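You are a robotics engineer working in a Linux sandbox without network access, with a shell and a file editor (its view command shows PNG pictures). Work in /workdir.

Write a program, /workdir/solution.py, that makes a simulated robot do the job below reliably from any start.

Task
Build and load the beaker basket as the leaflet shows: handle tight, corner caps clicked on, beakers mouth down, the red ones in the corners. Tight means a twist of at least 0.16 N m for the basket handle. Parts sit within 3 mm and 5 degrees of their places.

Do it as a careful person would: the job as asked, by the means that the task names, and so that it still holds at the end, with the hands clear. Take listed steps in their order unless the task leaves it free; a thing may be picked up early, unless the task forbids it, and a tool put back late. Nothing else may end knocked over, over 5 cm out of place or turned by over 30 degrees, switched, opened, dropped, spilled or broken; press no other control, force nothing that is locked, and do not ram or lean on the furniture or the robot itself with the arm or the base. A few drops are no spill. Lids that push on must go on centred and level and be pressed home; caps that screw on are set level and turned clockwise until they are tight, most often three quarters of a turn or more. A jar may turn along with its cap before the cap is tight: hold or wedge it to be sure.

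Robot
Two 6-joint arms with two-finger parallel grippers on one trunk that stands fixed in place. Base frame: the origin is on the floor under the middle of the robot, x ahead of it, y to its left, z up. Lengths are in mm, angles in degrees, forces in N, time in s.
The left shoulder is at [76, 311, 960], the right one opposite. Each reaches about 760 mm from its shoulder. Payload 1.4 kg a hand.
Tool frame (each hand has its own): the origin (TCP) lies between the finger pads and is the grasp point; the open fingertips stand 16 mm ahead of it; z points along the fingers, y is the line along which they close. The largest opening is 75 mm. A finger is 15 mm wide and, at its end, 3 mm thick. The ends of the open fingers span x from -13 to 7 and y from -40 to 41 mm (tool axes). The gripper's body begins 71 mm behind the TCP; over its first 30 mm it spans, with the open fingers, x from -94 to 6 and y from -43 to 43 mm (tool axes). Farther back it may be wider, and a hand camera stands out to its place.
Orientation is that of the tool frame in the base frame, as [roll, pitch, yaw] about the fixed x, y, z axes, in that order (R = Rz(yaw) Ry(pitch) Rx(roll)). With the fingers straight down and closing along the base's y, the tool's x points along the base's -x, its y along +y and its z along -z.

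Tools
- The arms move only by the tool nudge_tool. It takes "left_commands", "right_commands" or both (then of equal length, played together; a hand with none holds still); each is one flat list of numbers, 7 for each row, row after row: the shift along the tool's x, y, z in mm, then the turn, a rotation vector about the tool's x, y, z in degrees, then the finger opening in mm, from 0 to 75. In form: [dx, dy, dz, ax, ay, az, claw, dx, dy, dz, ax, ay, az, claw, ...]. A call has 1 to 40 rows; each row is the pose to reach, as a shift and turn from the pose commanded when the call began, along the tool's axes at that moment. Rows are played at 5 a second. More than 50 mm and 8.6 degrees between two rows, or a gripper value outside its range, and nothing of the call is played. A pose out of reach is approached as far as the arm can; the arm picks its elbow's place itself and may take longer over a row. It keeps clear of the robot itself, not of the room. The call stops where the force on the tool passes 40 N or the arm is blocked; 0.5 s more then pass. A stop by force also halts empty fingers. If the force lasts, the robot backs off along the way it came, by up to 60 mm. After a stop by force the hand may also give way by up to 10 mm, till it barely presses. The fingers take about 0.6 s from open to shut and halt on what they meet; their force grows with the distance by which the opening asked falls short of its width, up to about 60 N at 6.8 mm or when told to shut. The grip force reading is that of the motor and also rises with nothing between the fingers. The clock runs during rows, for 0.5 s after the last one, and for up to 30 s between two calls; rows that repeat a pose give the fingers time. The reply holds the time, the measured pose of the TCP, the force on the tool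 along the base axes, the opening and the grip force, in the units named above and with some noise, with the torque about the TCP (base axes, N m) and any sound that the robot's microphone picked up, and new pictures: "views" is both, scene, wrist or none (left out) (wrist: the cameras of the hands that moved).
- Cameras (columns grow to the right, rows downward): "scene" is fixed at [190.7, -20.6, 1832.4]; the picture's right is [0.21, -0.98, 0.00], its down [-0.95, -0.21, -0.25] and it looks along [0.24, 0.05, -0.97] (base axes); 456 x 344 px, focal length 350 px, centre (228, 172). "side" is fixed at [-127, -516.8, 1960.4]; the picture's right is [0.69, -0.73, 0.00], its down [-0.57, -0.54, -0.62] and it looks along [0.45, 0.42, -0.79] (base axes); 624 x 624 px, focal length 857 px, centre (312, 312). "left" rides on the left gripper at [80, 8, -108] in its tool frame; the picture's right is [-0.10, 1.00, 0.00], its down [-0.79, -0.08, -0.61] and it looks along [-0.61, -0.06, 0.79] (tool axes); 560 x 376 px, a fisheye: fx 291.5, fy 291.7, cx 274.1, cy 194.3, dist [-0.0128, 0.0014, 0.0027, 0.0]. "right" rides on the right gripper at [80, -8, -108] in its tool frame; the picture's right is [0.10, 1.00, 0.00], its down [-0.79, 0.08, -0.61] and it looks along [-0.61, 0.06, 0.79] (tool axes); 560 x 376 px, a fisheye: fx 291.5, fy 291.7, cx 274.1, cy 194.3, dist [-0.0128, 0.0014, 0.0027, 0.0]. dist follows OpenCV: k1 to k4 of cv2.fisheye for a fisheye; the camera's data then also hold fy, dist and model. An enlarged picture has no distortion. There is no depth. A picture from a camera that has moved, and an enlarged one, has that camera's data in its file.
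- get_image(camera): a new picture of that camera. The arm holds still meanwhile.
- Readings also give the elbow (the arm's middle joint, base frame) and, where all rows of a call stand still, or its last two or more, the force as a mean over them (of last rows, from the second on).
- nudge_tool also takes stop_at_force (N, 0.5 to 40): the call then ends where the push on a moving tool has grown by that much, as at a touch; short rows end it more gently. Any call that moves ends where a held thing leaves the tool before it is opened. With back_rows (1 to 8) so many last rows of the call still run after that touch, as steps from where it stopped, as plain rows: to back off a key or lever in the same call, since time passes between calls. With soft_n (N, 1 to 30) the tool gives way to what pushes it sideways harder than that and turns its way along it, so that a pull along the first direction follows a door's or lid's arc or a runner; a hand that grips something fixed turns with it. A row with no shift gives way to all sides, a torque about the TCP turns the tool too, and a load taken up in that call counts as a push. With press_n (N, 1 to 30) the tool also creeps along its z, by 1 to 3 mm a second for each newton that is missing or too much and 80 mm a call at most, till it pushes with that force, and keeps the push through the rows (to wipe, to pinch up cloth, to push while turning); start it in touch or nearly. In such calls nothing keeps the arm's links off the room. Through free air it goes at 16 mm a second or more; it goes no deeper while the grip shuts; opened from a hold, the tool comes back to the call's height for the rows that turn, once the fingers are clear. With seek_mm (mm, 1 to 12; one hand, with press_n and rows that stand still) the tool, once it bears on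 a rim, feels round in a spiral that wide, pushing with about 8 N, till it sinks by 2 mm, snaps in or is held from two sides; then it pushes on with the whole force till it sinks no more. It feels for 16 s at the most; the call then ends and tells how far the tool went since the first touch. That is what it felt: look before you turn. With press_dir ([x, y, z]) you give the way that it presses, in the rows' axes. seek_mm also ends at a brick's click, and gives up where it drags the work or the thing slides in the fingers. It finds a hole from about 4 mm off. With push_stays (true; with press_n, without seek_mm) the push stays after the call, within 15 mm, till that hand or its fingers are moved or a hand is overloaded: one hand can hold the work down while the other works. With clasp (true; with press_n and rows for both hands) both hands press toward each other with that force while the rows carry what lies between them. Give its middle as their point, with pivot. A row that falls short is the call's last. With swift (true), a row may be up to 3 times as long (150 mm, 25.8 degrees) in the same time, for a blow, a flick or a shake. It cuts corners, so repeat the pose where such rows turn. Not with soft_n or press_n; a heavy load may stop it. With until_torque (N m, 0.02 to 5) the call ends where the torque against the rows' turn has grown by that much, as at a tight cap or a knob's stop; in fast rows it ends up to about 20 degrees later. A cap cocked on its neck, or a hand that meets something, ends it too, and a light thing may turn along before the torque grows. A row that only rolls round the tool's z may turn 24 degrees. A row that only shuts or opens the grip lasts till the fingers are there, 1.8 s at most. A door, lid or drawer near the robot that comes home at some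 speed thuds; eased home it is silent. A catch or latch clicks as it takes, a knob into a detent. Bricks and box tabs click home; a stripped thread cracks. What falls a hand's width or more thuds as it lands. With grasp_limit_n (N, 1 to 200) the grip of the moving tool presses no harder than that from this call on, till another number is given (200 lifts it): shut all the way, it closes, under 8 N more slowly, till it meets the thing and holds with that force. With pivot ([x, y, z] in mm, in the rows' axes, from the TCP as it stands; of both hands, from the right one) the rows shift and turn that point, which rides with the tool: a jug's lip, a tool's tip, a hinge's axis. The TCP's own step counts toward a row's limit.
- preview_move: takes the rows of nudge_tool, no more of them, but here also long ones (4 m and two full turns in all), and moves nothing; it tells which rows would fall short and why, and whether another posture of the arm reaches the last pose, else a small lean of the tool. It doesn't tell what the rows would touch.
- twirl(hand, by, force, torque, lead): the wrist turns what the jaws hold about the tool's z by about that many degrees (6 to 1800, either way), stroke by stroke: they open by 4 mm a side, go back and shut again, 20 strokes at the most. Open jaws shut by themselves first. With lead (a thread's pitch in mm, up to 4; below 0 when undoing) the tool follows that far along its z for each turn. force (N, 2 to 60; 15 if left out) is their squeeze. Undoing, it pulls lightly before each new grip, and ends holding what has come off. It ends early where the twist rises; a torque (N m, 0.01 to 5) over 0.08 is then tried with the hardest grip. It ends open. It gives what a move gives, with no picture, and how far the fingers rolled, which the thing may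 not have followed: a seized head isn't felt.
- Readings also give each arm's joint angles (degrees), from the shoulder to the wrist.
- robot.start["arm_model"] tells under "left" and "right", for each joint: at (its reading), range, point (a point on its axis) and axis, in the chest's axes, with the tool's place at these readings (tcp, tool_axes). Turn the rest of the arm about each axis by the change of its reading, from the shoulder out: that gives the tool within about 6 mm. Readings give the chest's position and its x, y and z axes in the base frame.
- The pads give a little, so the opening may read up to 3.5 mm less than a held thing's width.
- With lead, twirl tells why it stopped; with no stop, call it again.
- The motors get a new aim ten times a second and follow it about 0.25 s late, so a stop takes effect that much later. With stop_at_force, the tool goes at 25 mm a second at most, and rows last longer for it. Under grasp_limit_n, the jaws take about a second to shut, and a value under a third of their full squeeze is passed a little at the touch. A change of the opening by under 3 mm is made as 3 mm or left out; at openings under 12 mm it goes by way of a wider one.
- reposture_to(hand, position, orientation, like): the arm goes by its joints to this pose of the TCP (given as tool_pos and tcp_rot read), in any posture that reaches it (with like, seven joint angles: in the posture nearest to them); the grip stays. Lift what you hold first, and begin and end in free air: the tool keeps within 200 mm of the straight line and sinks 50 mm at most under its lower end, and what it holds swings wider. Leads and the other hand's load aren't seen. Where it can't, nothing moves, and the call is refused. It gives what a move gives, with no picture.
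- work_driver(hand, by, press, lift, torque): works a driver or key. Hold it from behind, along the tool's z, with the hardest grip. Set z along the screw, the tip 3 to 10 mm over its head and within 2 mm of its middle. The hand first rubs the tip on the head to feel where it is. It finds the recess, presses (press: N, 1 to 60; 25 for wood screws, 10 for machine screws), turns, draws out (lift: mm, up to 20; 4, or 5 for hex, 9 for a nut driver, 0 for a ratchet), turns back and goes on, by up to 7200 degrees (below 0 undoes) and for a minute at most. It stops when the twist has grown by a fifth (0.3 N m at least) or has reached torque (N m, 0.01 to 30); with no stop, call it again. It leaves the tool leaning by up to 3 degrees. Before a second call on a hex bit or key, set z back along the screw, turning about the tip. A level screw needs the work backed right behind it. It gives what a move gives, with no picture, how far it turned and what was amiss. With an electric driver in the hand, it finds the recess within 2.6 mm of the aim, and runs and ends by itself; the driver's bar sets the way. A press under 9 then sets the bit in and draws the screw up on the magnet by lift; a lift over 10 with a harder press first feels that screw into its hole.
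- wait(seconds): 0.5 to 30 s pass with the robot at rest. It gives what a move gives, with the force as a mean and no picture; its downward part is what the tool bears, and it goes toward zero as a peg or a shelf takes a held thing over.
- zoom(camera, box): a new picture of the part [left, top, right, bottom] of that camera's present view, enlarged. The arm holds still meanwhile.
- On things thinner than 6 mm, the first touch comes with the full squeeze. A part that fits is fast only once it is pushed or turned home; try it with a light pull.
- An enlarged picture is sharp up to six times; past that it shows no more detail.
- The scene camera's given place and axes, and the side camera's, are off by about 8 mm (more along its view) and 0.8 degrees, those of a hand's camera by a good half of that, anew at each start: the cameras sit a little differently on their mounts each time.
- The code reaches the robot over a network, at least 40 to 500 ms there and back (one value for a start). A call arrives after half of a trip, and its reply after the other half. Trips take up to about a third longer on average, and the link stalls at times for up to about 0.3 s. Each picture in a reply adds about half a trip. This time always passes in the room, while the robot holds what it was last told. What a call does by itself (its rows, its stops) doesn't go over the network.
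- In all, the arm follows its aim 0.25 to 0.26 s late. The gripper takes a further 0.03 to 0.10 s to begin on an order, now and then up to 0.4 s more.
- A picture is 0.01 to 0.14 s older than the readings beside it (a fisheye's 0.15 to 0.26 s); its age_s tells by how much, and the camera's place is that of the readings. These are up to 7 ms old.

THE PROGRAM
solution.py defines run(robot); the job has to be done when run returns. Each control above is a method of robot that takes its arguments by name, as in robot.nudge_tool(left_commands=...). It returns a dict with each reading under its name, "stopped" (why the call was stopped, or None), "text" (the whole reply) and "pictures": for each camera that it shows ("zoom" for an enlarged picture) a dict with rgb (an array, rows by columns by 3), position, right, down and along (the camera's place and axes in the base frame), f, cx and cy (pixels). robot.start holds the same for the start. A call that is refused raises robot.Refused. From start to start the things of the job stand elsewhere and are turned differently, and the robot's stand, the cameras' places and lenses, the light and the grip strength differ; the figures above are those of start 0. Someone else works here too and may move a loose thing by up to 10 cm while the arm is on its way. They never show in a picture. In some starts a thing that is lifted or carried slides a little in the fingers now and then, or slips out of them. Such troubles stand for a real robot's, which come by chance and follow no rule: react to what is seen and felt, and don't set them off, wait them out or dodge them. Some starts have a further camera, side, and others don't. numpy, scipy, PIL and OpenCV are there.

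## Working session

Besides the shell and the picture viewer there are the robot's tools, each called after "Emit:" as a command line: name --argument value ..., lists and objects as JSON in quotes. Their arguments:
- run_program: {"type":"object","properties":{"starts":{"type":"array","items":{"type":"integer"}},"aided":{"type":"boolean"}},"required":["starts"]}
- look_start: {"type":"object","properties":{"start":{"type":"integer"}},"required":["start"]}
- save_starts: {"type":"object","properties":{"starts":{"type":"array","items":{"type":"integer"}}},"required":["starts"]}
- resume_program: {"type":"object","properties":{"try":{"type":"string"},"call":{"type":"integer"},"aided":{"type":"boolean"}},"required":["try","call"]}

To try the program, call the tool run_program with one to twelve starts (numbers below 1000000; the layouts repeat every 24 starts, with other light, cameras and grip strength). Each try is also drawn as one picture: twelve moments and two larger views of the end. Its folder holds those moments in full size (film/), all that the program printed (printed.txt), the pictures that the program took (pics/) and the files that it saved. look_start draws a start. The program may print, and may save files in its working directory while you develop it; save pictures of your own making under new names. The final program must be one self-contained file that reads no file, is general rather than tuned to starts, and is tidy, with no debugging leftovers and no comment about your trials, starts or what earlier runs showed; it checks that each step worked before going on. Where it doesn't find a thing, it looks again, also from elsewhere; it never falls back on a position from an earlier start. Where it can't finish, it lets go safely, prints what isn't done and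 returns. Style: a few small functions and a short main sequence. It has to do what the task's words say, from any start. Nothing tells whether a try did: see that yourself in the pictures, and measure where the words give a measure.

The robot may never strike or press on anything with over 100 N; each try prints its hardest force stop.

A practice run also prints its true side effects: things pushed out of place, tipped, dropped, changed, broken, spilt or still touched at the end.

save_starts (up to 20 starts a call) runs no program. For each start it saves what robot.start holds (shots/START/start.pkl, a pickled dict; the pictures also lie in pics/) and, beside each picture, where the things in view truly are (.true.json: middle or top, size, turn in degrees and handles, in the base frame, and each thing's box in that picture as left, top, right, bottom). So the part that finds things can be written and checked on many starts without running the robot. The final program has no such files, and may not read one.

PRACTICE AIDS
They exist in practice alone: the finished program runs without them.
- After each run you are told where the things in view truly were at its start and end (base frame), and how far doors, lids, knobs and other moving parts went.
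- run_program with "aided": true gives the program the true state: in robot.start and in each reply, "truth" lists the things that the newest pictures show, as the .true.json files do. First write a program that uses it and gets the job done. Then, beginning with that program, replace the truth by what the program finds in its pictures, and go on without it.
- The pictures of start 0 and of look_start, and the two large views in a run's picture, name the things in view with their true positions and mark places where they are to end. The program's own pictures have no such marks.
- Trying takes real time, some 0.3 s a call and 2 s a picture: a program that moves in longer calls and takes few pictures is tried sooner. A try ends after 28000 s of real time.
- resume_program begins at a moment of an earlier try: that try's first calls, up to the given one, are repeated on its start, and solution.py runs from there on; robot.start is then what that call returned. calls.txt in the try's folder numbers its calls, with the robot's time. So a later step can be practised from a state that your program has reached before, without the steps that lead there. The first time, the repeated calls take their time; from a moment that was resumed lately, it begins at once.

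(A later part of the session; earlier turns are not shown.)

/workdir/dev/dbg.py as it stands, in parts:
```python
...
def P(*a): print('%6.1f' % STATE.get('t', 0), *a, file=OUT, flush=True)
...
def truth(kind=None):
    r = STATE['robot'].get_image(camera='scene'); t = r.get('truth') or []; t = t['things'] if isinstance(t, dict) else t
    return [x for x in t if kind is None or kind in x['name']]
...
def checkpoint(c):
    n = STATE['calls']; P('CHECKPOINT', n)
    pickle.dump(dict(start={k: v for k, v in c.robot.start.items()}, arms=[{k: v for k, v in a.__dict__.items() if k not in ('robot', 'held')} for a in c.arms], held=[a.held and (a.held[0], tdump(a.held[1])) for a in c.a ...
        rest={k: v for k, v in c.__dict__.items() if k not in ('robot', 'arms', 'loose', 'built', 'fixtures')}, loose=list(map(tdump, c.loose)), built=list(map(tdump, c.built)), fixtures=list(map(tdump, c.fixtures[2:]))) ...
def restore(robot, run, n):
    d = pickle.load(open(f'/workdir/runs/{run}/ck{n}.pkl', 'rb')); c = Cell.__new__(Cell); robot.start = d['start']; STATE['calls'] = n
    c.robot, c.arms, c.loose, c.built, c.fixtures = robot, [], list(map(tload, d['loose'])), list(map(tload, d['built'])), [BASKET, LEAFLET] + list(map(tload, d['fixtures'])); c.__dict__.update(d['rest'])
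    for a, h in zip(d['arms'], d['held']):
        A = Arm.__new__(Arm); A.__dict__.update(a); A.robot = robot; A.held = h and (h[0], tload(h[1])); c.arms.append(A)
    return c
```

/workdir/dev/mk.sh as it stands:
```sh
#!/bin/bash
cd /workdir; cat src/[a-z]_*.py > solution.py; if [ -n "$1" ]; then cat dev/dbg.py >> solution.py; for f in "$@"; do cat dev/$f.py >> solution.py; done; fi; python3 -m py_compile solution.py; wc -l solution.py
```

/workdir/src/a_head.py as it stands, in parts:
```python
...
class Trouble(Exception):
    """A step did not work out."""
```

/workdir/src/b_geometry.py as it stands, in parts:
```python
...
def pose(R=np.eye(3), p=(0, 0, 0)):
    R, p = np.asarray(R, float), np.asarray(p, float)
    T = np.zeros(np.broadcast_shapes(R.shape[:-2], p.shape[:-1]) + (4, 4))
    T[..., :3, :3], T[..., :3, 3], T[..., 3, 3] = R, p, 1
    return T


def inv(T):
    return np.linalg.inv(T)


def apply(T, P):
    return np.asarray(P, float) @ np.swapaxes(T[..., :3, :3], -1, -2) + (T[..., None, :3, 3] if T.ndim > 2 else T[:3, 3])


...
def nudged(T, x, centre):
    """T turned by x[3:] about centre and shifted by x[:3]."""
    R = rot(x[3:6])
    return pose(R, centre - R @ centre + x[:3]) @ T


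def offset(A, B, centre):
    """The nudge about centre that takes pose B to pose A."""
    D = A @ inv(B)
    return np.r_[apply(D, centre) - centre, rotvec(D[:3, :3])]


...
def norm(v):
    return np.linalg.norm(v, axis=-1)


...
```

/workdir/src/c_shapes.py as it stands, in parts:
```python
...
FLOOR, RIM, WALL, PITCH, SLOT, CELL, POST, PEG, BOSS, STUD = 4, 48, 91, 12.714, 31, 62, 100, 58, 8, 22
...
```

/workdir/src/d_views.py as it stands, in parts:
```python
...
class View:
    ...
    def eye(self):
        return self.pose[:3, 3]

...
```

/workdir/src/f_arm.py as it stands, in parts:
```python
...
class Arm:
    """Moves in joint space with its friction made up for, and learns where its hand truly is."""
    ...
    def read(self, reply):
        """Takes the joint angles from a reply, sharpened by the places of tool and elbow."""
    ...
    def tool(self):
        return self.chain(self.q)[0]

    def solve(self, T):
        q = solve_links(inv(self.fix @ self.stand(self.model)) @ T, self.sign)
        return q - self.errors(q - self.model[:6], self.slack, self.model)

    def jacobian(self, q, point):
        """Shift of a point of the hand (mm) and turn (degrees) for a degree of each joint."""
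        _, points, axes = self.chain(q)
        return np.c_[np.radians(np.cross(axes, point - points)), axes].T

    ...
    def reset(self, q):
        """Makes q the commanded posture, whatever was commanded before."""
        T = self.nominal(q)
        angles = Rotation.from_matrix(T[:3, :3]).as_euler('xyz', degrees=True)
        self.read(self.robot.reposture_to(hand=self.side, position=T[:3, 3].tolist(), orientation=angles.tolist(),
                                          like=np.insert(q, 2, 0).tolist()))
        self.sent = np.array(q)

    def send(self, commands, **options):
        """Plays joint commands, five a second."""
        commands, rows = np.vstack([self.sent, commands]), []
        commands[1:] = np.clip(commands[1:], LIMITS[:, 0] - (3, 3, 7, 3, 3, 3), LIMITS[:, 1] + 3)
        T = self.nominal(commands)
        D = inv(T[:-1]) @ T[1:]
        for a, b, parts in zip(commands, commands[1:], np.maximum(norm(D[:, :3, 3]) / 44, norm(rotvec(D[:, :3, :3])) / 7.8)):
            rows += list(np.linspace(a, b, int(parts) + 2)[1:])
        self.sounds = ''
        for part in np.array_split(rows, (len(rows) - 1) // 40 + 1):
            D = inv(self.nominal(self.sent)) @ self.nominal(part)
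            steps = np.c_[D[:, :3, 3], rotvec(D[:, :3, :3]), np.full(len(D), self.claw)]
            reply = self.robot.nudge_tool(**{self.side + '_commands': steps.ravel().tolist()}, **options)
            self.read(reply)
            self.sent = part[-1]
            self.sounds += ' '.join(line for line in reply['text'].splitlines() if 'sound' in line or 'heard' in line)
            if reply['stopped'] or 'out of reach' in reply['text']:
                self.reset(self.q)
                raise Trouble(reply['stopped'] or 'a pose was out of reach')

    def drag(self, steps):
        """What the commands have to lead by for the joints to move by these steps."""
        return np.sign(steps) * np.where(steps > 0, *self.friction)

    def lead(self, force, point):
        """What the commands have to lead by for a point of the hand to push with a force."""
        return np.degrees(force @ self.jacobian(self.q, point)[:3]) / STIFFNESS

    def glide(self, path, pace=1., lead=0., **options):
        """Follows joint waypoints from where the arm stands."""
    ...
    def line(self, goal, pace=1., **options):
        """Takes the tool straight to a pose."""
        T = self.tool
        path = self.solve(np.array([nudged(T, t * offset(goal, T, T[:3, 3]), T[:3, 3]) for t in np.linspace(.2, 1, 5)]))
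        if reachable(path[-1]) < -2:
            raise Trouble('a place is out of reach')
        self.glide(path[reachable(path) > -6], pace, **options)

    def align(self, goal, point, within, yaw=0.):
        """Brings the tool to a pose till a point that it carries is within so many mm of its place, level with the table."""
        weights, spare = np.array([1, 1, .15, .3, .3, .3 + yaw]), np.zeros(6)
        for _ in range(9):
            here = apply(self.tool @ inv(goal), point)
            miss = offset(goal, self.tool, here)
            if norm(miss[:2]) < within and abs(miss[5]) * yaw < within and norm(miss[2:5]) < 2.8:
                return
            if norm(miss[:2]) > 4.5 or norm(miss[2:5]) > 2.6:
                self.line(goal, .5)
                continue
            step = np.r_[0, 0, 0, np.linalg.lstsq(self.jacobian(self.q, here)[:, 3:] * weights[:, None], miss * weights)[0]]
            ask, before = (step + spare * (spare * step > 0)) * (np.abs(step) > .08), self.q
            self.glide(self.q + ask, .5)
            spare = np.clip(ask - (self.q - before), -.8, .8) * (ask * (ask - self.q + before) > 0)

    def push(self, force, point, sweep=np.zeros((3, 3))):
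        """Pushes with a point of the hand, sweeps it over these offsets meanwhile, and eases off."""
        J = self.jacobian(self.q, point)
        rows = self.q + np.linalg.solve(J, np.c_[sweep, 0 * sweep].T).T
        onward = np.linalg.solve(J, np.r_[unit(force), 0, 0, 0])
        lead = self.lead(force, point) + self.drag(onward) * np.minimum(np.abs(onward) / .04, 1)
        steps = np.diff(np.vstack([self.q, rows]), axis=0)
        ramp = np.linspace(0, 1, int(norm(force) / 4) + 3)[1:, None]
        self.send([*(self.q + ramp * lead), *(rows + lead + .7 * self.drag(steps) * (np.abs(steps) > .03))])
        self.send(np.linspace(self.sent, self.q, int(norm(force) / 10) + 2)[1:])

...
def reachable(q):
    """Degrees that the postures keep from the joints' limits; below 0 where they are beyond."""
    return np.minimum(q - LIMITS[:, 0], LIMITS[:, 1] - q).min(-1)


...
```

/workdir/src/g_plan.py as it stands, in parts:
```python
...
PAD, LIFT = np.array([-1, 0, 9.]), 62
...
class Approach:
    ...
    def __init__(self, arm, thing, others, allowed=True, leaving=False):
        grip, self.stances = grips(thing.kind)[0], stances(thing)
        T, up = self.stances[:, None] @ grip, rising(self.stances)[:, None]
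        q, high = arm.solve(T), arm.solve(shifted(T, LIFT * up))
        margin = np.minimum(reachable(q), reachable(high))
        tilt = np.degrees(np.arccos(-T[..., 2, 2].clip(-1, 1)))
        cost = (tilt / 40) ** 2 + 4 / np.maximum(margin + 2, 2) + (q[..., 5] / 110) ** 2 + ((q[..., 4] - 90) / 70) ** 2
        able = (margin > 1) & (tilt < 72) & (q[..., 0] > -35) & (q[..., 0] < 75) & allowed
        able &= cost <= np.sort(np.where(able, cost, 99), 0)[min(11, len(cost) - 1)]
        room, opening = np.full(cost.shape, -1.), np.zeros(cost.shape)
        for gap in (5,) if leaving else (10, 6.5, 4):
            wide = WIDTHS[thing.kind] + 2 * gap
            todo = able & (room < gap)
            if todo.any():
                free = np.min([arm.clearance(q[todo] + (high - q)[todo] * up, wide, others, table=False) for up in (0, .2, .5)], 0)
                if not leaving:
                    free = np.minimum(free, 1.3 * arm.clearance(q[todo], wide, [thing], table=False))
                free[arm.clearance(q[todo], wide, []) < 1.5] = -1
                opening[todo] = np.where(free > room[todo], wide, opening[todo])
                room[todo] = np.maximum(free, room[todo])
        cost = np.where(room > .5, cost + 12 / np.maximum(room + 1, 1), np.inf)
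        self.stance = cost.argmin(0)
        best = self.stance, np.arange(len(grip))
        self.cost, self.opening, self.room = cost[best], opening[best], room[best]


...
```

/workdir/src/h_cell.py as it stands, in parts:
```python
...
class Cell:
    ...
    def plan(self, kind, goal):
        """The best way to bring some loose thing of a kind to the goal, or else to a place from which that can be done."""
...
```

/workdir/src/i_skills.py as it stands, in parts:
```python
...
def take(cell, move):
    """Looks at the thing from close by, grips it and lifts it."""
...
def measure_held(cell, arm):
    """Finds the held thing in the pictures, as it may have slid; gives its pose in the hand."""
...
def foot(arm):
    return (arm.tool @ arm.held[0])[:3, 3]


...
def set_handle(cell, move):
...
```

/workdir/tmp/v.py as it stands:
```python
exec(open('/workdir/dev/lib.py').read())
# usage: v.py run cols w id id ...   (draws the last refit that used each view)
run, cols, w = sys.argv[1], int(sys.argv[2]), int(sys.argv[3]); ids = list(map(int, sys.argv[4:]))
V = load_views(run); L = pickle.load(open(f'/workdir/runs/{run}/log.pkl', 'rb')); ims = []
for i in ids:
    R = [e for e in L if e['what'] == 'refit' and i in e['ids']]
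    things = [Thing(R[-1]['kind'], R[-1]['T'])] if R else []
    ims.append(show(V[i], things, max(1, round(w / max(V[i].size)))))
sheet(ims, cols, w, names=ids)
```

```bash
cd /workdir && cat runs/014_start0/out.txt | cut -c1-170
```

```text
   4.5 KEY left_mean force [-0.01, 0.02, 0.06]
   4.5 KEY right_mean force [-3.74, 0.22, -2.66]
   4.5 KEY right joints allow a turn about the tool's z of [120.0, -120.0]
   4.5 reset cmd-q [-0.3   0.99 -0.91 -0.49] fromF [-0.11 -0.51 -0.88 -5.35] diff [ 0.19 -1.5   0.03 -4.86] Fm [-3.74  0.22 -2.66] 0.0
   6.6 again cmd-q [-0.29  1.   -0.89 -0.48] fromF [-0.16 -0.59 -0.9  -5.22] diff [ 0.13 -1.59 -0.01 -4.74] Fm [-3.41  0.28 -2.72] 0.03
   9.6 small cmd-q [-0.1   0.54 -0.23  0.31] fromF [-0.03 -0.31 -0.49 -2.73] diff [ 0.06 -0.84 -0.25 -3.04] Fm [-2.    0.06 -1.65] -0.06
  12.6 small cmd-q [-0.01 -0.09  0.07 -0.37] fromF [0.03 0.22 0.35 2.  ] diff [0.03 0.32 0.28 2.37] Fm [ 1.46 -0.04  1.19] 0.04
  15.5 small cmd-q [-0.03  0.35 -0.25 -0.03] fromF [0.02 0.25 0.37 2.04] diff [ 0.05 -0.1   0.62  2.07] Fm [ 1.36 -0.05  1.18] 0.01
  18.5 small cmd-q [ 0.01 -0.28  0.21 -0.19] fromF [-0.02  0.17  0.23  1.24] diff [-0.02  0.45  0.02  1.43] Fm [0.66 0.03 0.63] -0.04
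  21.4 small cmd-q [-0.01  0.29 -0.54 -0.14] fromF [0.05 0.49 0.66 3.49] diff [0.06 0.19 1.21 3.63] Fm [ 2.25 -0.08  2.15] 0.02
  25.2 glide cmd-q [-0.   -0.02 -0.38  0.14] fromF [ 0.03 -0.41 -0.57 -2.99] diff [ 0.03 -0.39 -0.2  -3.14] Fm [-2.   -0.07 -1.91] -0.04
  28.9 glide cmd-q [ 0.    0.07 -0.08  0.19] fromF [-0.02  0.18  0.32  2.01] diff [-0.03  0.11  0.4   1.82] Fm [1.3  0.04 0.86] -0.04
  32.7 glide cmd-q [-0.03 -0.13  0.06 -0.04] fromF [-0.01  0.09  0.14  0.76] diff [0.02 0.23 0.09 0.79] Fm [0.55 0.   0.49] 0.02
  36.5 glide cmd-q [ 0.07 -0.53 -0.13 -0.23] fromF [ 0.09 -0.2  -0.22 -0.94] diff [ 0.02  0.33 -0.09 -0.71] Fm [-0.55 -0.33 -0.78] -0.02
  40.2 glide cmd-q [-0.07 -0.09 -0.08  0.31] fromF [ 0.   -0.34 -0.44 -2.03] diff [ 0.07 -0.25 -0.35 -2.35] Fm [-1.38 -0.04 -1.54] -0.06
  44.0 glide cmd-q [-0.02 -0.22  0.15 -0.1 ] fromF [-0.01 -0.21 -0.32 -1.71] diff [ 0.02  0.01 -0.46 -1.61] Fm [-1.16  0.01 -0.99] -0.01
  47.8 glide cmd-q [ 0.   -0.08 -0.19 -0.07] fromF [-0.01 -0.02  0.05  0.44] diff [-0.01  0.06  0.24  0.5 ] Fm [0.43 0.05 0.09] 0.01
  51.5 glide cmd-q [-0.04 -0.13  0.15 -0.31] fromF [-0.04  0.08  0.13  0.67] diff [ 0.    0.21 -0.02  0.98] Fm [0.57 0.05 0.48] 0.04
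  54.5 reset cmd-q [ 0.01 -0.   -0.01 -0.  ] fromF [-0.03 -0.09 -0.05 -0.02] diff [-0.04 -0.08 -0.04 -0.02] Fm [ 0.11  0.1  -0.22] 0.0
  57.4 reset cmd-q [0. 0. 0. 0.] fromF [ 0.07 -0.03 -0.02 -0.07] diff [ 0.07 -0.03 -0.02 -0.07] Fm [ 0.02 -0.25 -0.07] 0.01
  60.4 reset cmd-q [0.   0.   0.01 0.  ] fromF [-0.01  0.02  0.02  0.04] diff [-0.01  0.01  0.01  0.04] Fm [0.1  0.03 0.14] 0.03
  63.3 reset cmd-q [0. 0. 0. 0.] fromF [ 0.01 -0.01  0.01  0.15] diff [ 0.01 -0.01  0.01  0.15] Fm [ 0.02 -0.06 -0.1 ] -0.04
  66.7 reset cmd-q [-0.32 -1.36  1.06 -1.07] fromF [-0.07  0.27  0.7   3.43] diff [ 0.25  1.63 -0.36  4.49] Fm [2.74 0.14 1.2 ] 0.01
  68.9 again cmd-q [-0.31 -1.35  1.01 -1.05] fromF [-0.06  0.17  0.59  2.95] diff [ 0.25  1.51 -0.42  3.99] Fm [2.6  0.19 0.96] 0.06
  71.8 small cmd-q [-0.16  0.34  0.03 -0.14] fromF [-0.04  0.   -0.08 -0.63] diff [ 0.12 -0.34 -0.11 -0.49] Fm [-0.46  0.11  0.05] 0.03
  74.8 small cmd-q [ 0.03 -0.5   0.25 -0.24] fromF [0.   0.13 0.29 1.43] diff [-0.02  0.63  0.04  1.67] Fm [ 1.01 -0.04  0.47] -0.03
  77.8 small cmd-q [ 0.05 -0.4  -0.05 -0.44] fromF [ 0.   -0.06 -0.12 -0.56] diff [-0.04  0.34 -0.07 -0.12] Fm [-0.39  0.01 -0.22] 0.01
  80.7 small cmd-q [-0.02  0.15 -0.1   0.18] fromF [ 0.01 -0.06 -0.15 -0.55] diff [ 0.03 -0.21 -0.04 -0.74] Fm [-0.59  0.04 -0.38] -0.05
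  83.7 small cmd-q [-0.02  0.15  0.24 -0.12] fromF [-0.02  0.03 -0.01 -0.17] diff [ 0.   -0.12 -0.25 -0.04] Fm [-0.18  0.08  0.09] 0.0
  87.5 glide cmd-q [-0.05  0.07 -0.17  0.48] fromF [-0.01 -0.22 -0.37 -1.51] diff [ 0.04 -0.29 -0.21 -1.99] Fm [-1.1   0.08 -0.89] -0.01
  91.2 glide cmd-q [-0.04 -0.01 -0.07  0.18] fromF [0.01 0.14 0.35 1.71] diff [0.04 0.15 0.42 1.53] Fm [1.36 0.03 0.66] 0.01
  95.0 glide cmd-q [-0.02 -0.05 -0.44  0.68] fromF [0.09 0.01 0.07 0.45] diff [ 0.12  0.05  0.51 -0.23] Fm [ 0.36 -0.22  0.03] -0.01
  98.7 glide cmd-q [ 0.03 -0.06 -0.31  0.49] fromF [-0.01 -0.04 -0.14 -0.74] diff [-0.04  0.01  0.17 -1.22] Fm [-0.56  0.01 -0.19] 0.01
 102.5 glide cmd-q [ 0.08 -0.37  0.02  0.22] fromF [-0.06 -0.18 -0.23 -0.69] diff [-0.14  0.19 -0.25 -0.91] Fm [-0.45  0.17 -0.71] -0.02
 106.2 glide cmd-q [-0.08 -0.02 -0.08  0.02] fromF [-0.06 -0.09 -0.17 -0.75] diff [ 0.02 -0.07 -0.08 -0.77] Fm [-0.52  0.2  -0.33] 0.01
 110.0 glide cmd-q [ 0.03 -0.16 -0.17 -0.05] fromF [-0.04 -0.14 -0.17 -0.6 ] diff [-0.08  0.02  0.   -0.54] Fm [-0.3   0.18 -0.44] 0.02
 113.8 glide cmd-q [-0.04  0.05 -0.25  0.06] fromF [-0.02 -0.22 -0.52 -2.43] diff [ 0.02 -0.28 -0.27 -2.48] Fm [-1.91 -0.03 -0.95] -0.01
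 116.7 reset cmd-q [ 0.01  0.04 -0.05  0.03] fromF [ 0.05 -0.02  0.    0.06] diff [ 0.04 -0.06  0.05  0.03] Fm [ 0.11 -0.09 -0.03] 0.01
 119.7 reset cmd-q [-0.    0.   -0.   -0.01] fromF [0.08 0.05 0.06 0.26] diff [0.08 0.04 0.07 0.27] Fm [ 0.14 -0.23  0.15] -0.01
 122.6 reset cmd-q [0. 0. 0. 0.] fromF [0.05 0.04 0.1  0.6 ] diff [0.05 0.04 0.1  0.6 ] Fm [ 0.38 -0.12  0.09] -0.03
 125.6 reset cmd-q [0. 0. 0. 0.] fromF [-0.02 -0.01  0.03  0.26] diff [-0.02 -0.01  0.03  0.26] Fm [ 0.24  0.1  -0.02] 0.0
 125.6 cpu 0.61663418
```

```bash
cd /workdir && cat > dev/x3.py <<'E'
def main(robot):
    A = Arm(robot, 'right'); rng = np.random.default_rng(1)
    def probe(tag):
        r = robot.nudge_tool(right_commands=[0, 0, 0, 0, 0, 0, 75] * 5); A.read(r)
        P(tag, 'cmd-q', (A.sent - A.q)[:4], 'Fm', np.array(r['right_mean force']))
    q = np.array([0, 30, 44, 60, 90, 0.]); A.reset(q); A.reset(A.q); q = A.q; probe('zero')
    for j in (1, 2, 3):
        A.reset(q + .5 * np.eye(6)[j]); probe('reset')
    A.reset(q); probe('zero')
    for i in range(4): A.send([q + (0, .001 * (i + 1), 0, 0, 0, 0)]); probe('tiny')
    for i in range(3):
        A.send([q + (0, .5, 0, 0, 0, 0)]); probe('B'); A.send([q]); probe('A')
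    A.reset(q); probe('zero')
    for i in range(2):
        A.send([q + (0, 0, .4, 0, 0, 0)] * 3); probe('C'); A.send([q] * 3); probe('A')
    for i in range(14):
        step = rng.uniform(-1, 1, 6) * (.4, .5, 1, 1, 1, 1) * (1 + 3 * (i > 9)); g = A.q + step
        A.reset(g + A.drag(step)); e = A.q - g; A.reset(g); P('step', step, 'err', e, 'then', (A.q - g))
E
dev/mk.sh x3
```

```text
1333 solution.py
```

Emit:
run_program --starts '[0]' --aided true

```text
start 0: the program ran to its end; ended at 74 s after 70 calls; force stops 0; side effects: none; picture: runs/015_start0/film.png
truly, at the start (base frame, mm): divider middle [560.0, -112.0, 772.0], turned 0.0 degrees; divider middle [565.0, -136.0, 772.0], turned 0.0 degrees; divider middle [560.0, -184.0, 772.0], turned 0.0 degrees; divider middle [560.0, -220.0, 772.0], turned 0.0 degrees; juice beaker middle [352.0, 212.0, 778.0], turned 92.0 degrees; juice beaker middle [381.0, 286.0, 778.0], turned 64.0 degrees; juice beaker middle [442.0, 205.0, 778.0], turned 89.0 degrees; juice beaker middle [475.0, 317.0, 778.0], turned 94.0 degrees; juice beaker middle [554.0, 222.0, 778.0], turned 85.0 degrees; juice beaker middle [551.0, 296.0, 778.0], turned 74.0 degrees; juice beaker middle [630.0, 217.0, 778.0], turned 91.0 degrees; juice beaker middle [660.0, 318.0, 778.0], turned 67.0 degrees; basket handle middle [421.0, -138.0, 757.0], turned -106.0 degrees; corner cap middle [344.0, -27.0, 751.0], turned -106.0 degrees; corner cap middle [325.0, -73.0, 751.0], turned 58.0 degrees; corner cap middle [355.0, 28.0, 751.0], turned 86.0 degrees
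truly, at the end (base frame, mm): divider middle [560.0, -112.0, 772.0], turned 0.0 degrees; divider middle [565.0, -136.0, 772.0], turned 0.0 degrees; divider middle [560.0, -184.0, 772.0], turned 0.0 degrees; divider middle [560.0, -220.0, 772.0], turned 0.0 degrees; juice beaker middle [352.0, 212.0, 778.0], turned 92.0 degrees; juice beaker middle [381.0, 286.0, 778.0], turned 64.0 degrees; juice beaker middle [442.0, 205.0, 778.0], turned 89.0 degrees; juice beaker middle [475.0, 317.0, 778.0], turned 94.0 degrees; juice beaker middle [554.0, 222.0, 778.0], turned 85.0 degrees; juice beaker middle [551.0, 296.0, 778.0], turned 74.0 degrees; juice beaker middle [630.0, 217.0, 778.0], turned 91.0 degrees; juice beaker middle [660.0, 318.0, 778.0], turned 67.0 degrees; basket handle middle [421.0, -138.0, 757.0], turned -106.0 degrees; corner cap middle [344.0, -27.0, 751.0], turned -106.0 degrees; corner cap middle [325.0, -73.0, 751.0], turned 58.0 degrees; corner cap middle [355.0, 28.0, 751.0], turned 86.0 degrees
```

```bash
cd /workdir && cat runs/015_start0/out.txt | cut -c1-170
```

```text
   4.7 KEY left_mean force [-0.08, 0.05, -0.07]
   4.7 KEY right_mean force [3.02, 0.37, 2.01]
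   4.7 KEY right joints allow a turn about the tool's z of [120.0, -110.0]
   4.7 zero cmd-q [-0.08 -0.62  0.28  0.02] Fm [3.02 0.37 2.01]
   7.0 reset cmd-q [-0.07  0.48 -0.31  0.02] Fm [ 0.43 -0.24  0.55]
   9.4 reset cmd-q [-0.07 -0.01  0.18  0.01] Fm [1.05 0.12 1.11]
  11.8 reset cmd-q [-0.06 -0.   -0.31  0.5 ] Fm [ 0.    0.08 -0.12]
  14.1 zero cmd-q [-0.08 -0.   -0.3  -0.  ] Fm [ 1.93 -0.19  1.66]
  16.5 tiny cmd-q [-0.08  0.02 -0.36  0.01] Fm [1.78 0.16 1.82]
  18.9 tiny cmd-q [-0.08  0.02 -0.37  0.01] Fm [1.76 0.1  1.55]
  21.2 tiny cmd-q [-0.07  0.12 -0.5   0.05] Fm [1.82 0.1  1.5 ]
  23.6 tiny cmd-q [-0.07  0.12 -0.51  0.04] Fm [1.87 0.08 1.09]
  25.9 B cmd-q [-0.1   0.52 -0.5   0.08] Fm [-0.75 -0.19 -0.28]
  28.4 A cmd-q [-0.09  0.02 -0.19  0.01] Fm [-1.93 -0.22 -1.9 ]
  30.8 B cmd-q [-0.07  0.4   0.42 -0.09] Fm [-3.85 -0.12 -3.15]
  33.2 A cmd-q [-0.02 -0.11  0.5  -0.18] Fm [-3.18  0.02 -2.62]
  35.5 B cmd-q [-0.02  0.42  0.45 -0.13] Fm [0.97 0.13 1.37]
  38.0 A cmd-q [-0.03 -0.06 -0.28 -0.11] Fm [ 2.24 -0.09  2.14]
  40.4 zero cmd-q [-0.06 -0.07 -0.26 -0.14] Fm [0.68 0.06 0.22]
  43.1 C cmd-q [-0.01 -0.07  0.14 -0.14] Fm [-1.58  0.2  -1.56]
  45.9 A cmd-q [-0.05 -0.08 -0.19 -0.17] Fm [-0.93 -0.11 -1.01]
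  48.6 C cmd-q [-0.08 -0.08  0.21 -0.17] Fm [ 0.02 -0.09 -0.07]
  51.4 A cmd-q [-0.12 -0.06 -0.22 -0.14] Fm [1.82 0.14 1.73]
  53.0 step [ 0.01  0.45 -0.71  0.9  -0.38 -0.15] err [ 0.14 -0.26  0.68 -0.61 -0.17 -0.06] then [-0.04 -0.22  0.65 -0.56 -0.2  -0.05]
  54.5 step [ 0.26 -0.09  0.1  -0.94  0.51  0.08] err [ 0.07  0.08 -0.16  0.37  0.28  0.03] then [ 0.03  0.07 -0.08  0.17  0.41  0.12]
  56.1 step [-0.14  0.29 -0.39 -0.09 -0.73 -0.19] err [-0.08 -0.03  0.27 -0.22  0.18  0.01] then [-0.08  0.17 -0.07 -0.31 -0.22  0.01]
  57.7 step [-0.24 -0.24  0.5  -0.44 -0.03  0.96] err [ 0.05 -0.11  0.46 -0.21 -0.11 -0.08] then [ 0.12 -0.15  0.52 -0.48 -0.01  0.22]
  59.3 step [ 0.37  0.22  0.08 -0.45 -0.68  0.94] err [ 0.09  0.25  0.12  0.28  0.24 -0.23] then [-0.05  0.5   0.02 -0.01 -0.11 -0.04]
  60.9 step [ 0.01 -0.38  0.25  0.55  0.23  0.83] err [ 0.2   0.11  0.04 -0.21  0.19 -0.11] then [ 0.08 -0.02  0.2  -0.18  0.34  0.08]
  62.5 step [-0.37  0.03 -0.08 -0.88  0.28  0.71] err [-0.05  0.05 -0.08 -0.01 -0.08 -0.11] then [ 0.04 -0.03 -0.05 -0.54  0.02  0.1 ]
  64.1 step [ 0.07 -0.24  0.68  0.02  0.02  0.51] err [ 0.08  0.09  0.21  0.05  0.2  -0.01] then [-0.   -0.08  0.36  0.03  0.16  0.1 ]
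  65.7 step [-0.28  0.32  0.37  0.57 -0.62  0.6 ] err [-0.    0.43 -0.33  0.18 -0.14 -0.22] then [ 0.05  0.62  0.27  0.38 -0.23 -0.02]
  67.3 step [-0.25 -0.42  0.71  0.72  0.75 -0.06] err [ 0.01  0.11 -0.07 -0.29  0.01 -0.14] then [ 0.03  0.11  0.03 -0.1   0.11 -0.13]
  68.9 step [-0.72 -1.97  1.17  1.76  2.68 -1.74] err [-0.12  0.35 -0.19 -0.26 -0.48  0.44] then [-0.09  0.07 -0.15  0.26  0.12  0.04]
  70.6 step [-0.91  0.56  2.44  3.71 -2.8  -0.14] err [-0.08 -0.23  0.68 -1.12  0.32 -0.06] then [ 0.01 -0.06  0.87 -0.04 -0.19 -0.16]
  72.2 step [ 1.26 -0.31  0.72 -3.8   1.39  3.35] err [ 0.07  0.08  0.2   0.44 -0.01 -0.55] then [ 0.07 -0.01  0.24 -0.48  0.28  0.06]
  73.8 step [ 1.05  1.54  1.28 -2.04  2.15 -2.31] err [ 0.04 -0.07  0.01  0.17 -0.32  0.4 ] then [ 0.03  0.22  0.25 -0.38  0.08 -0.1 ]
  73.8 cpu 0.58540846
```

```bash
cd /workdir
python3 - <<'E'
import re
p='/workdir/src/g_plan.py'; s=open(p).read()
s=s.replace("""        able = (margin > 1)""","""        cost += (np.maximum(72 - q[..., 2], 0) / (14 if leaving else 22)) ** 2
        able = (margin > 1)""")
open(p,'w').write(s)
p='/workdir/src/f_arm.py'; s=open(p).read()
a=s.index("    def align("); b=s.index("    def push(")
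s=s[:a]+'''    def align(self, goal, point, within, yaw=0.):
        """Brings the tool to a pose till a point that it carries is within so many mm of its place, seen from above.

        The last millimetres are left to the wrist, and the height to the shoulder: their steps are the finest.
        """
        weights, spare = np.array([1, 1, .4, .3, .3, .3 + yaw]), np.zeros(6)
        for attempt in range(9):
            here = apply(self.tool @ inv(goal), point)
            miss, leeway = offset(goal, self.tool, here), within * (1 + attempt / 10)
            if norm(miss[:2]) < leeway and abs(miss[5]) * yaw < leeway and abs(miss[2]) < 3 and norm(miss[3:5]) < 1.8:
                return
            if norm(miss[:2]) > 6 or abs(miss[2]) > 9 or norm(miss[3:5]) > 1.8:
                self.line(goal, .5)
                continue
            J = self.jacobian(self.q, here) * (0, abs(miss[2]) > 2.5, 0, 1, 1, 1)
            step = np.linalg.lstsq(J * weights[:, None], miss * weights)[0]
            ask, before = (step + spare * (spare * step > 0)) * (np.abs(step) > .1), self.q
            self.glide(self.q + ask, .5)
            spare = np.clip(ask - (self.q - before), -.4, .4) * (np.abs(self.q - before) < .15)

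'''+s[b:]
s=s.replace('''                self.reset(self.q)
                raise Trouble(reply['stopped'] or 'a pose was out of reach')''','''                self.reset(self.q)
                raise Trouble(reply['stopped'] or 'a pose was out of reach')''')
open(p,'w').write(s)
E
cat > dev/x4.py <<'E'
def swing(arm, centre, angles):
    T = arm.tool
    return arm.solve(np.array([nudged(T, np.array([0, 0, 0, 0, 0, a]), centre) for a in angles]))
def tell(arm, tag):
    R = arm.tool[:3, :3]; P(tag, 'yaw %.1f' % np.degrees(np.arctan2(-R[0, 1], R[1, 1])), 'pad', apply(arm.tool, PAD), 'F', np.array(arm.reply[arm.side + '_ft_force']), np.array(arm.reply[arm.side + '_ft_torque']), arm.width, arm.sounds)
def main(robot):
    c = restore(robot, '013_start0', 234)
    m = c.plan('black', pose(p=(0, 0, BOSS))); take(c, m); checkpoint(c); set_handle(c, m); arm = m.arm
    measure_held(c, arm); P(truth('handle')); checkpoint(c)
    P(arm.q, reachable(swing(arm, np.zeros(3), np.arange(-90, 91, 15))))
    for i in range(4):
        arm.glide(swing(arm, np.zeros(3), [-4, -8]), .5, lead=arm.lead(-3 * Z, foot(arm))); tell(arm, 'turn')
    measure_held(c, arm); P(truth('handle')); checkpoint(c)
E
dev/mk.sh x4
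```

```text
1333 solution.py
```

Emit:
resume_program --try "013_start0" --call 234 --aided true

```text
start 0: the program ran to its end; ended at 482 s after 61 calls; force stops 0; side effects: basket handle is still touched; basket frame is still touched; picture: runs/016_start0/film.png
truly, at the start (base frame, mm): divider middle [560.0, -112.0, 772.0], turned 0.0 degrees; divider middle [565.0, -136.0, 772.0], turned 0.0 degrees; divider middle [560.0, -184.0, 772.0], turned 0.0 degrees; divider middle [560.0, -220.0, 772.0], turned 0.0 degrees; juice beaker middle [352.0, 212.0, 778.0], turned 92.0 degrees; juice beaker middle [381.0, 286.0, 778.0], turned 64.0 degrees; juice beaker middle [442.0, 205.0, 778.0], turned 89.0 degrees; juice beaker middle [475.0, 317.0, 778.0], turned 94.0 degrees; juice beaker middle [554.0, 222.0, 778.0], turned 85.0 degrees; juice beaker middle [551.0, 296.0, 778.0], turned 74.0 degrees; juice beaker middle [630.0, 217.0, 778.0], turned 91.0 degrees; juice beaker middle [660.0, 318.0, 778.0], turned 67.0 degrees; basket handle middle [421.0, -138.0, 757.0], turned -106.0 degrees; corner cap middle [344.0, -27.0, 751.0], turned -106.0 degrees; corner cap middle [325.0, -73.0, 751.0], turned 58.0 degrees; corner cap middle [355.0, 28.0, 751.0], turned 86.0 degrees
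truly, at the end (base frame, mm): divider middle [494.0, -5.0, 774.0], turned -11.0 degrees; divider middle [505.0, 57.0, 774.0], turned -11.0 degrees; divider middle [468.0, 32.0, 774.0], turned 80.0 degrees; divider middle [529.0, 21.0, 774.0], turned 79.0 degrees; juice beaker middle [352.0, 212.0, 778.0], turned 92.0 degrees; juice beaker middle [381.0, 286.0, 778.0], turned 64.0 degrees; juice beaker middle [442.0, 205.0, 778.0], turned 89.0 degrees; juice beaker middle [475.0, 317.0, 778.0], turned 94.0 degrees; juice beaker middle [554.0, 222.0, 778.0], turned 85.0 degrees; juice beaker middle [551.0, 296.0, 778.0], turned 74.0 degrees; juice beaker middle [630.0, 217.0, 778.0], turned 91.0 degrees; juice beaker middle [660.0, 318.0, 778.0], turned 67.0 degrees; basket handle middle [489.0, 30.0, 810.0], turned 64.0 degrees; corner cap middle [344.0, -27.0, 751.0], turned -106.0 degrees; corner cap middle [325.0, -73.0, 751.0], turned 58.0 degrees; corner cap middle [355.0, 28.0, 751.0], turned 86.0 degrees
```

```bash
cd /workdir; cat runs/016_start0/out.txt | cut -c1-230
```

```text
   0.0 PLAN black [0. 0. 8.] left from [ -73.13 -178.26   11.03] tilt -60 cost 9.0 at [ 0.  0. 95.] rooms [ 4.04 21.63] open 40.0
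 394.7 KEY right joints allow a turn about the tool's z of [170.0, -80.0]
 402.5 KEY left joints allow a turn about the tool's z of [50.0, -30.0]
 402.5   refit black [0, 1, 2] 0.75 214 at [ -73.61 -177.95   12.23] moved [-0.49  0.29  1.21  0.77 -0.09  0.22]
 404.8   line [ -62.56 -136.63   37.47] err [-0.91  0.57 -0.3   0.25 -0.03  0.33] 
 404.8   align 1 calls [ -2.23   0.78 -23.47] -> [ 0.91 -0.57  0.3  -0.25  0.03 -0.33]
 406.6   line [ -61.44 -137.69   15.36] err [ 0.21 -0.49  1.59 -0.12 -0.17  0.03] 
 406.6   align 0 calls [-0.22  0.49 -1.59] -> [-0.22  0.49 -1.59  0.12  0.17 -0.03]
 407.9 KEY left_mean force [2.29, -1.72, 1.13]
 407.9 KEY right_mean force [0.3, -0.2, 0.43]
 407.9   grip (0, 45) 31.0 41.9
 410.1   line [ -90.38 -226.88   67.66] err [-2.42  1.56 -4.63  0.5   0.72 -0.07] 
 410.1 CHECKPOINT 243
 421.6 learn left 9 [ 0.39  2.06 -1.51  0.08 -0.01 -0.02]
 421.6   refit black [3, 4, 5] 0.55 230 at [ -2.02   1.51 117.03] moved [-0.17  0.99 -0.44  0.77 -0.35 -0.02]
 421.6   refit black [3, 4, 5] 0.56 227 at [ -1.61   2.33 119.45] moved [ 0.23  1.79  1.97  0.3  -0.13  0.  ]
 423.8   line [ 3.55  1.51 64.74] err [ 3.58  1.51 -1.16  0.54 -1.41 -0.21] 
 427.0   align 3 calls [ 2.3  -3.16  1.44] -> [-0.34 -1.02 -0.31 -0.25  0.46  0.21]
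 427.0 learn left 10 [-0.67 -0.05 -0.6   0.09 -0.1  -0.01]
 427.0   refit black [6, 7, 8] 0.56 222 at [ -0.18   0.62 117.37] moved [ 0.17  0.29 -0.94 -0.23 -0.2  -0.  ]
 427.0   refit black [6, 7, 8] 0.54 223 at [ -0.02   0.59 116.39] moved [ 0.34  0.26 -1.92 -0.28 -0.13 -0.  ]
 429.6   line [-1.94  1.77 22.86] err [-1.98  1.79 -3.1   0.45  0.7   0.13] 
 440.6   align 8 calls [ -0.44  -0.7  -38.88] -> [ 0.6  -0.54  1.58 -0.02 -0.25 -0.04]
 440.6 learn left 11 [-1.1  -0.41 -0.1   0.15 -0.05 -0.01]
 440.6   refit black [9, 10, 11] 0.67 220 at [-0.93  0.66 77.48] moved [ 0.08  0.29  0.27  0.11 -0.08  0.  ]
 440.6   refit black [9, 10, 11] 0.70 217 at [-0.95  1.22 77.97] moved [ 0.06  0.87  0.74 -1.28  0.2   0.02]
 444.4   align 2 calls [ 1.13 -0.82  1.02] -> [-0.41  0.32  2.16 -0.16 -0.01 -0.18]
 444.4 learn left 12 [0.13 0.21 0.94 0.16 0.   0.06]
 444.4   refit black [12, 13, 14] 0.61 216 at [ 1.02  0.8  77.15] moved [-0.19  0.63 -0.16 -1.18  0.05  0.02]
 444.4   refit black [12, 13, 14] 0.63 214 at [ 0.7   0.75 77.34] moved [-0.51  0.58  0.02 -1.6  -0.08  0.03]
 456.1   align 7 calls [-0.91  0.11  1.34] -> [ 0.9  -0.42  2.2   0.91 -0.33  0.17]
 456.1 learn left 13 [-0.29 -0.01  0.4   0.19  0.03  0.04]
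 456.1   refit black [15, 16, 17] 0.69 210 at [-0.82  1.39 75.52] moved [ 0.18  0.23 -0.37 -0.31  0.13  0.01]
 456.1   refit black [15, 16, 17] 0.70 208 at [-0.72  1.52 74.54] moved [ 0.28  0.34 -1.36 -1.07  0.43  0.01]
 458.5   line [-0.07  0.34 12.31] err [-0.07  0.34 -3.69  0.01 -0.01  0.16] 
 463.9   push [-0. -0. -4.] [-0.07  0.34 12.31] -> [ 1.   -1.39 10.59] F [2.5 2.4 7.6] 
 463.9 learn left 14 [-1.    0.96  0.42  0.19  0.07  0.03]
 463.9   refit black [18, 19, 20] 0.67 203 at [-0.08 -0.53 63.53] moved [ 0.29 -0.96  0.29 -0.02  0.06  0.  ]
 463.9   refit black [18, 19, 20] 0.67 205 at [-0.21 -0.53 63.97] moved [ 0.16 -0.96  0.73  0.08 -0.06  0.  ]
 463.9 [{'name': 'basket handle', 'centre': [495.0, 39.0, 808.0], 'size': [32.0, 32.0, 105.0], 'yaw': 79.0, 'tilt': 0, 'foot_top_z': [756.0, 861.0]}]
 463.9 CHECKPOINT 287
 463.9 [10.7  61.04 69.19 49.78 28.73 90.81] [-51.05 -49.28 -46.1  -40.79 -31.92 -23.64  20.73  -7.49 -30.57 -46.92 -59.6  -62.95 -50.78]
 468.2 turn yaw 72.0 pad [ -0.3    0.55 107.32] F [-3.6 -1.  -1.8] [-0.08  0.01  0.05] 31.0 
 473.8 turn yaw 68.8 pad [  3.65  -5.17 106.7 ] F [-3.2  0.4  5.3] [ 0.21  1.03 -0.01] 31.3 
 477.2 turn yaw 66.4 pad [ -6.57  -9.04 106.97] F [ 2.5 -2.5  7.4] [0.93 0.9  0.03] 31.9 
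 480.8 turn yaw 61.5 pad [-14.98  -5.83 105.77] F [-4.3  3.8  8.5] [0.32 0.3  0.07] 31.9 
 480.8   refit black [21, 22, 23] 0.44 200 at [ -5.42 -15.58  63.61] moved [-0.03 -0.82 -0.49 -0.63  0.69 -0.3 ]
 480.8   refit black [21, 22, 23] 0.44 202 at [ -5.62 -14.07  66.5 ] moved [-0.21  0.7   2.38 -0.15  0.32 -0.1 ]
 480.8 [{'name': 'basket handle', 'centre': [489.0, 30.0, 810.0], 'size': [32.0, 32.0, 105.0], 'yaw': 64.0, 'tilt': 13, 'foot_top_z': [755.0, 865.0]}]
 480.8 CHECKPOINT 295
 480.8 cpu 3.448706239
```

View /workdir/runs/016_start0/film.png

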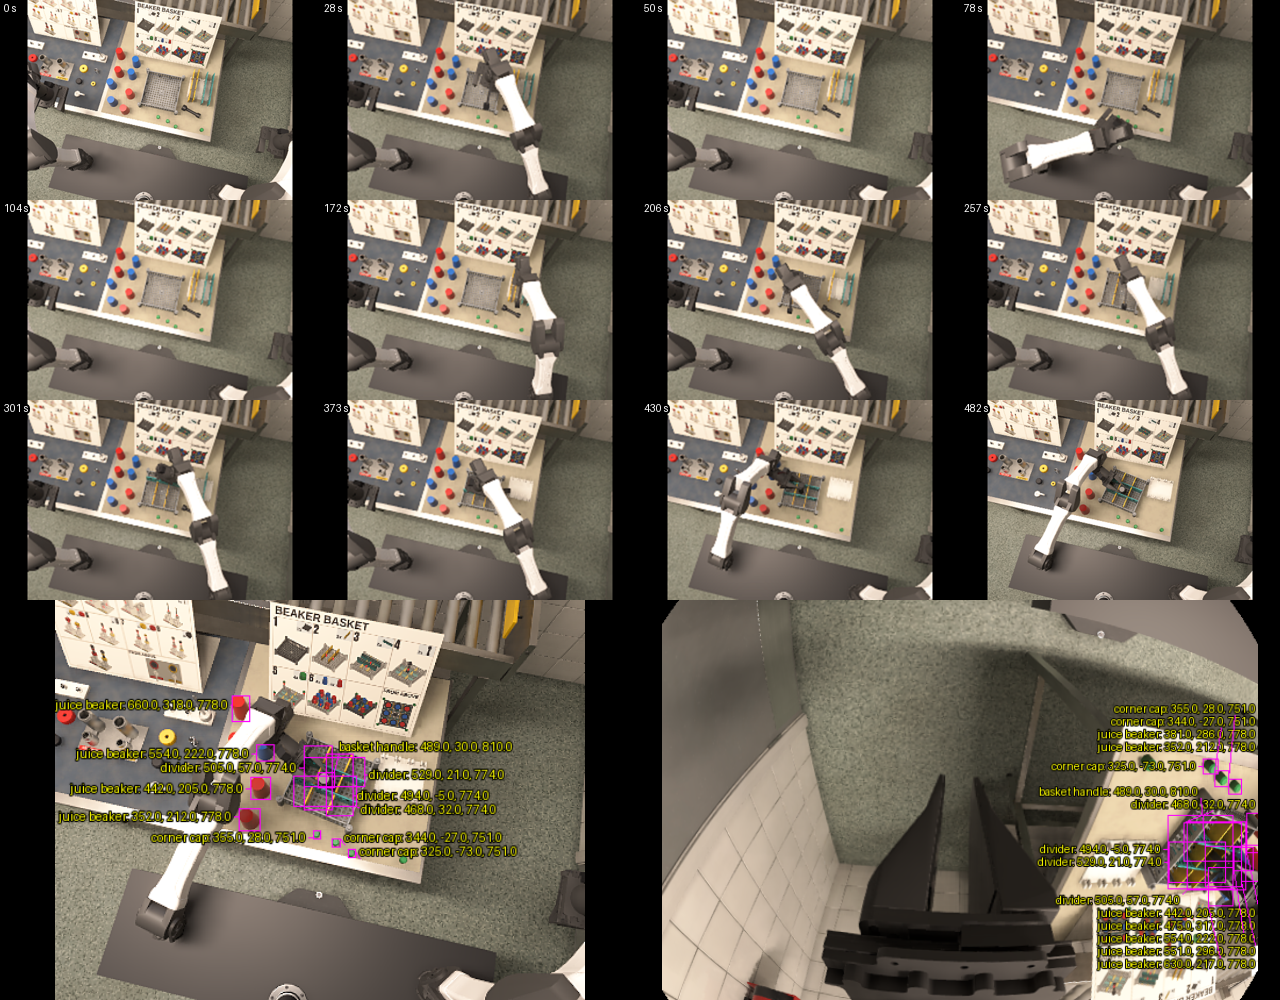

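```bash
cd /workdir && python3 tmp/v.py 016_start0 3 520 0 2 9 11 18 20
```

```text
(no output)
```

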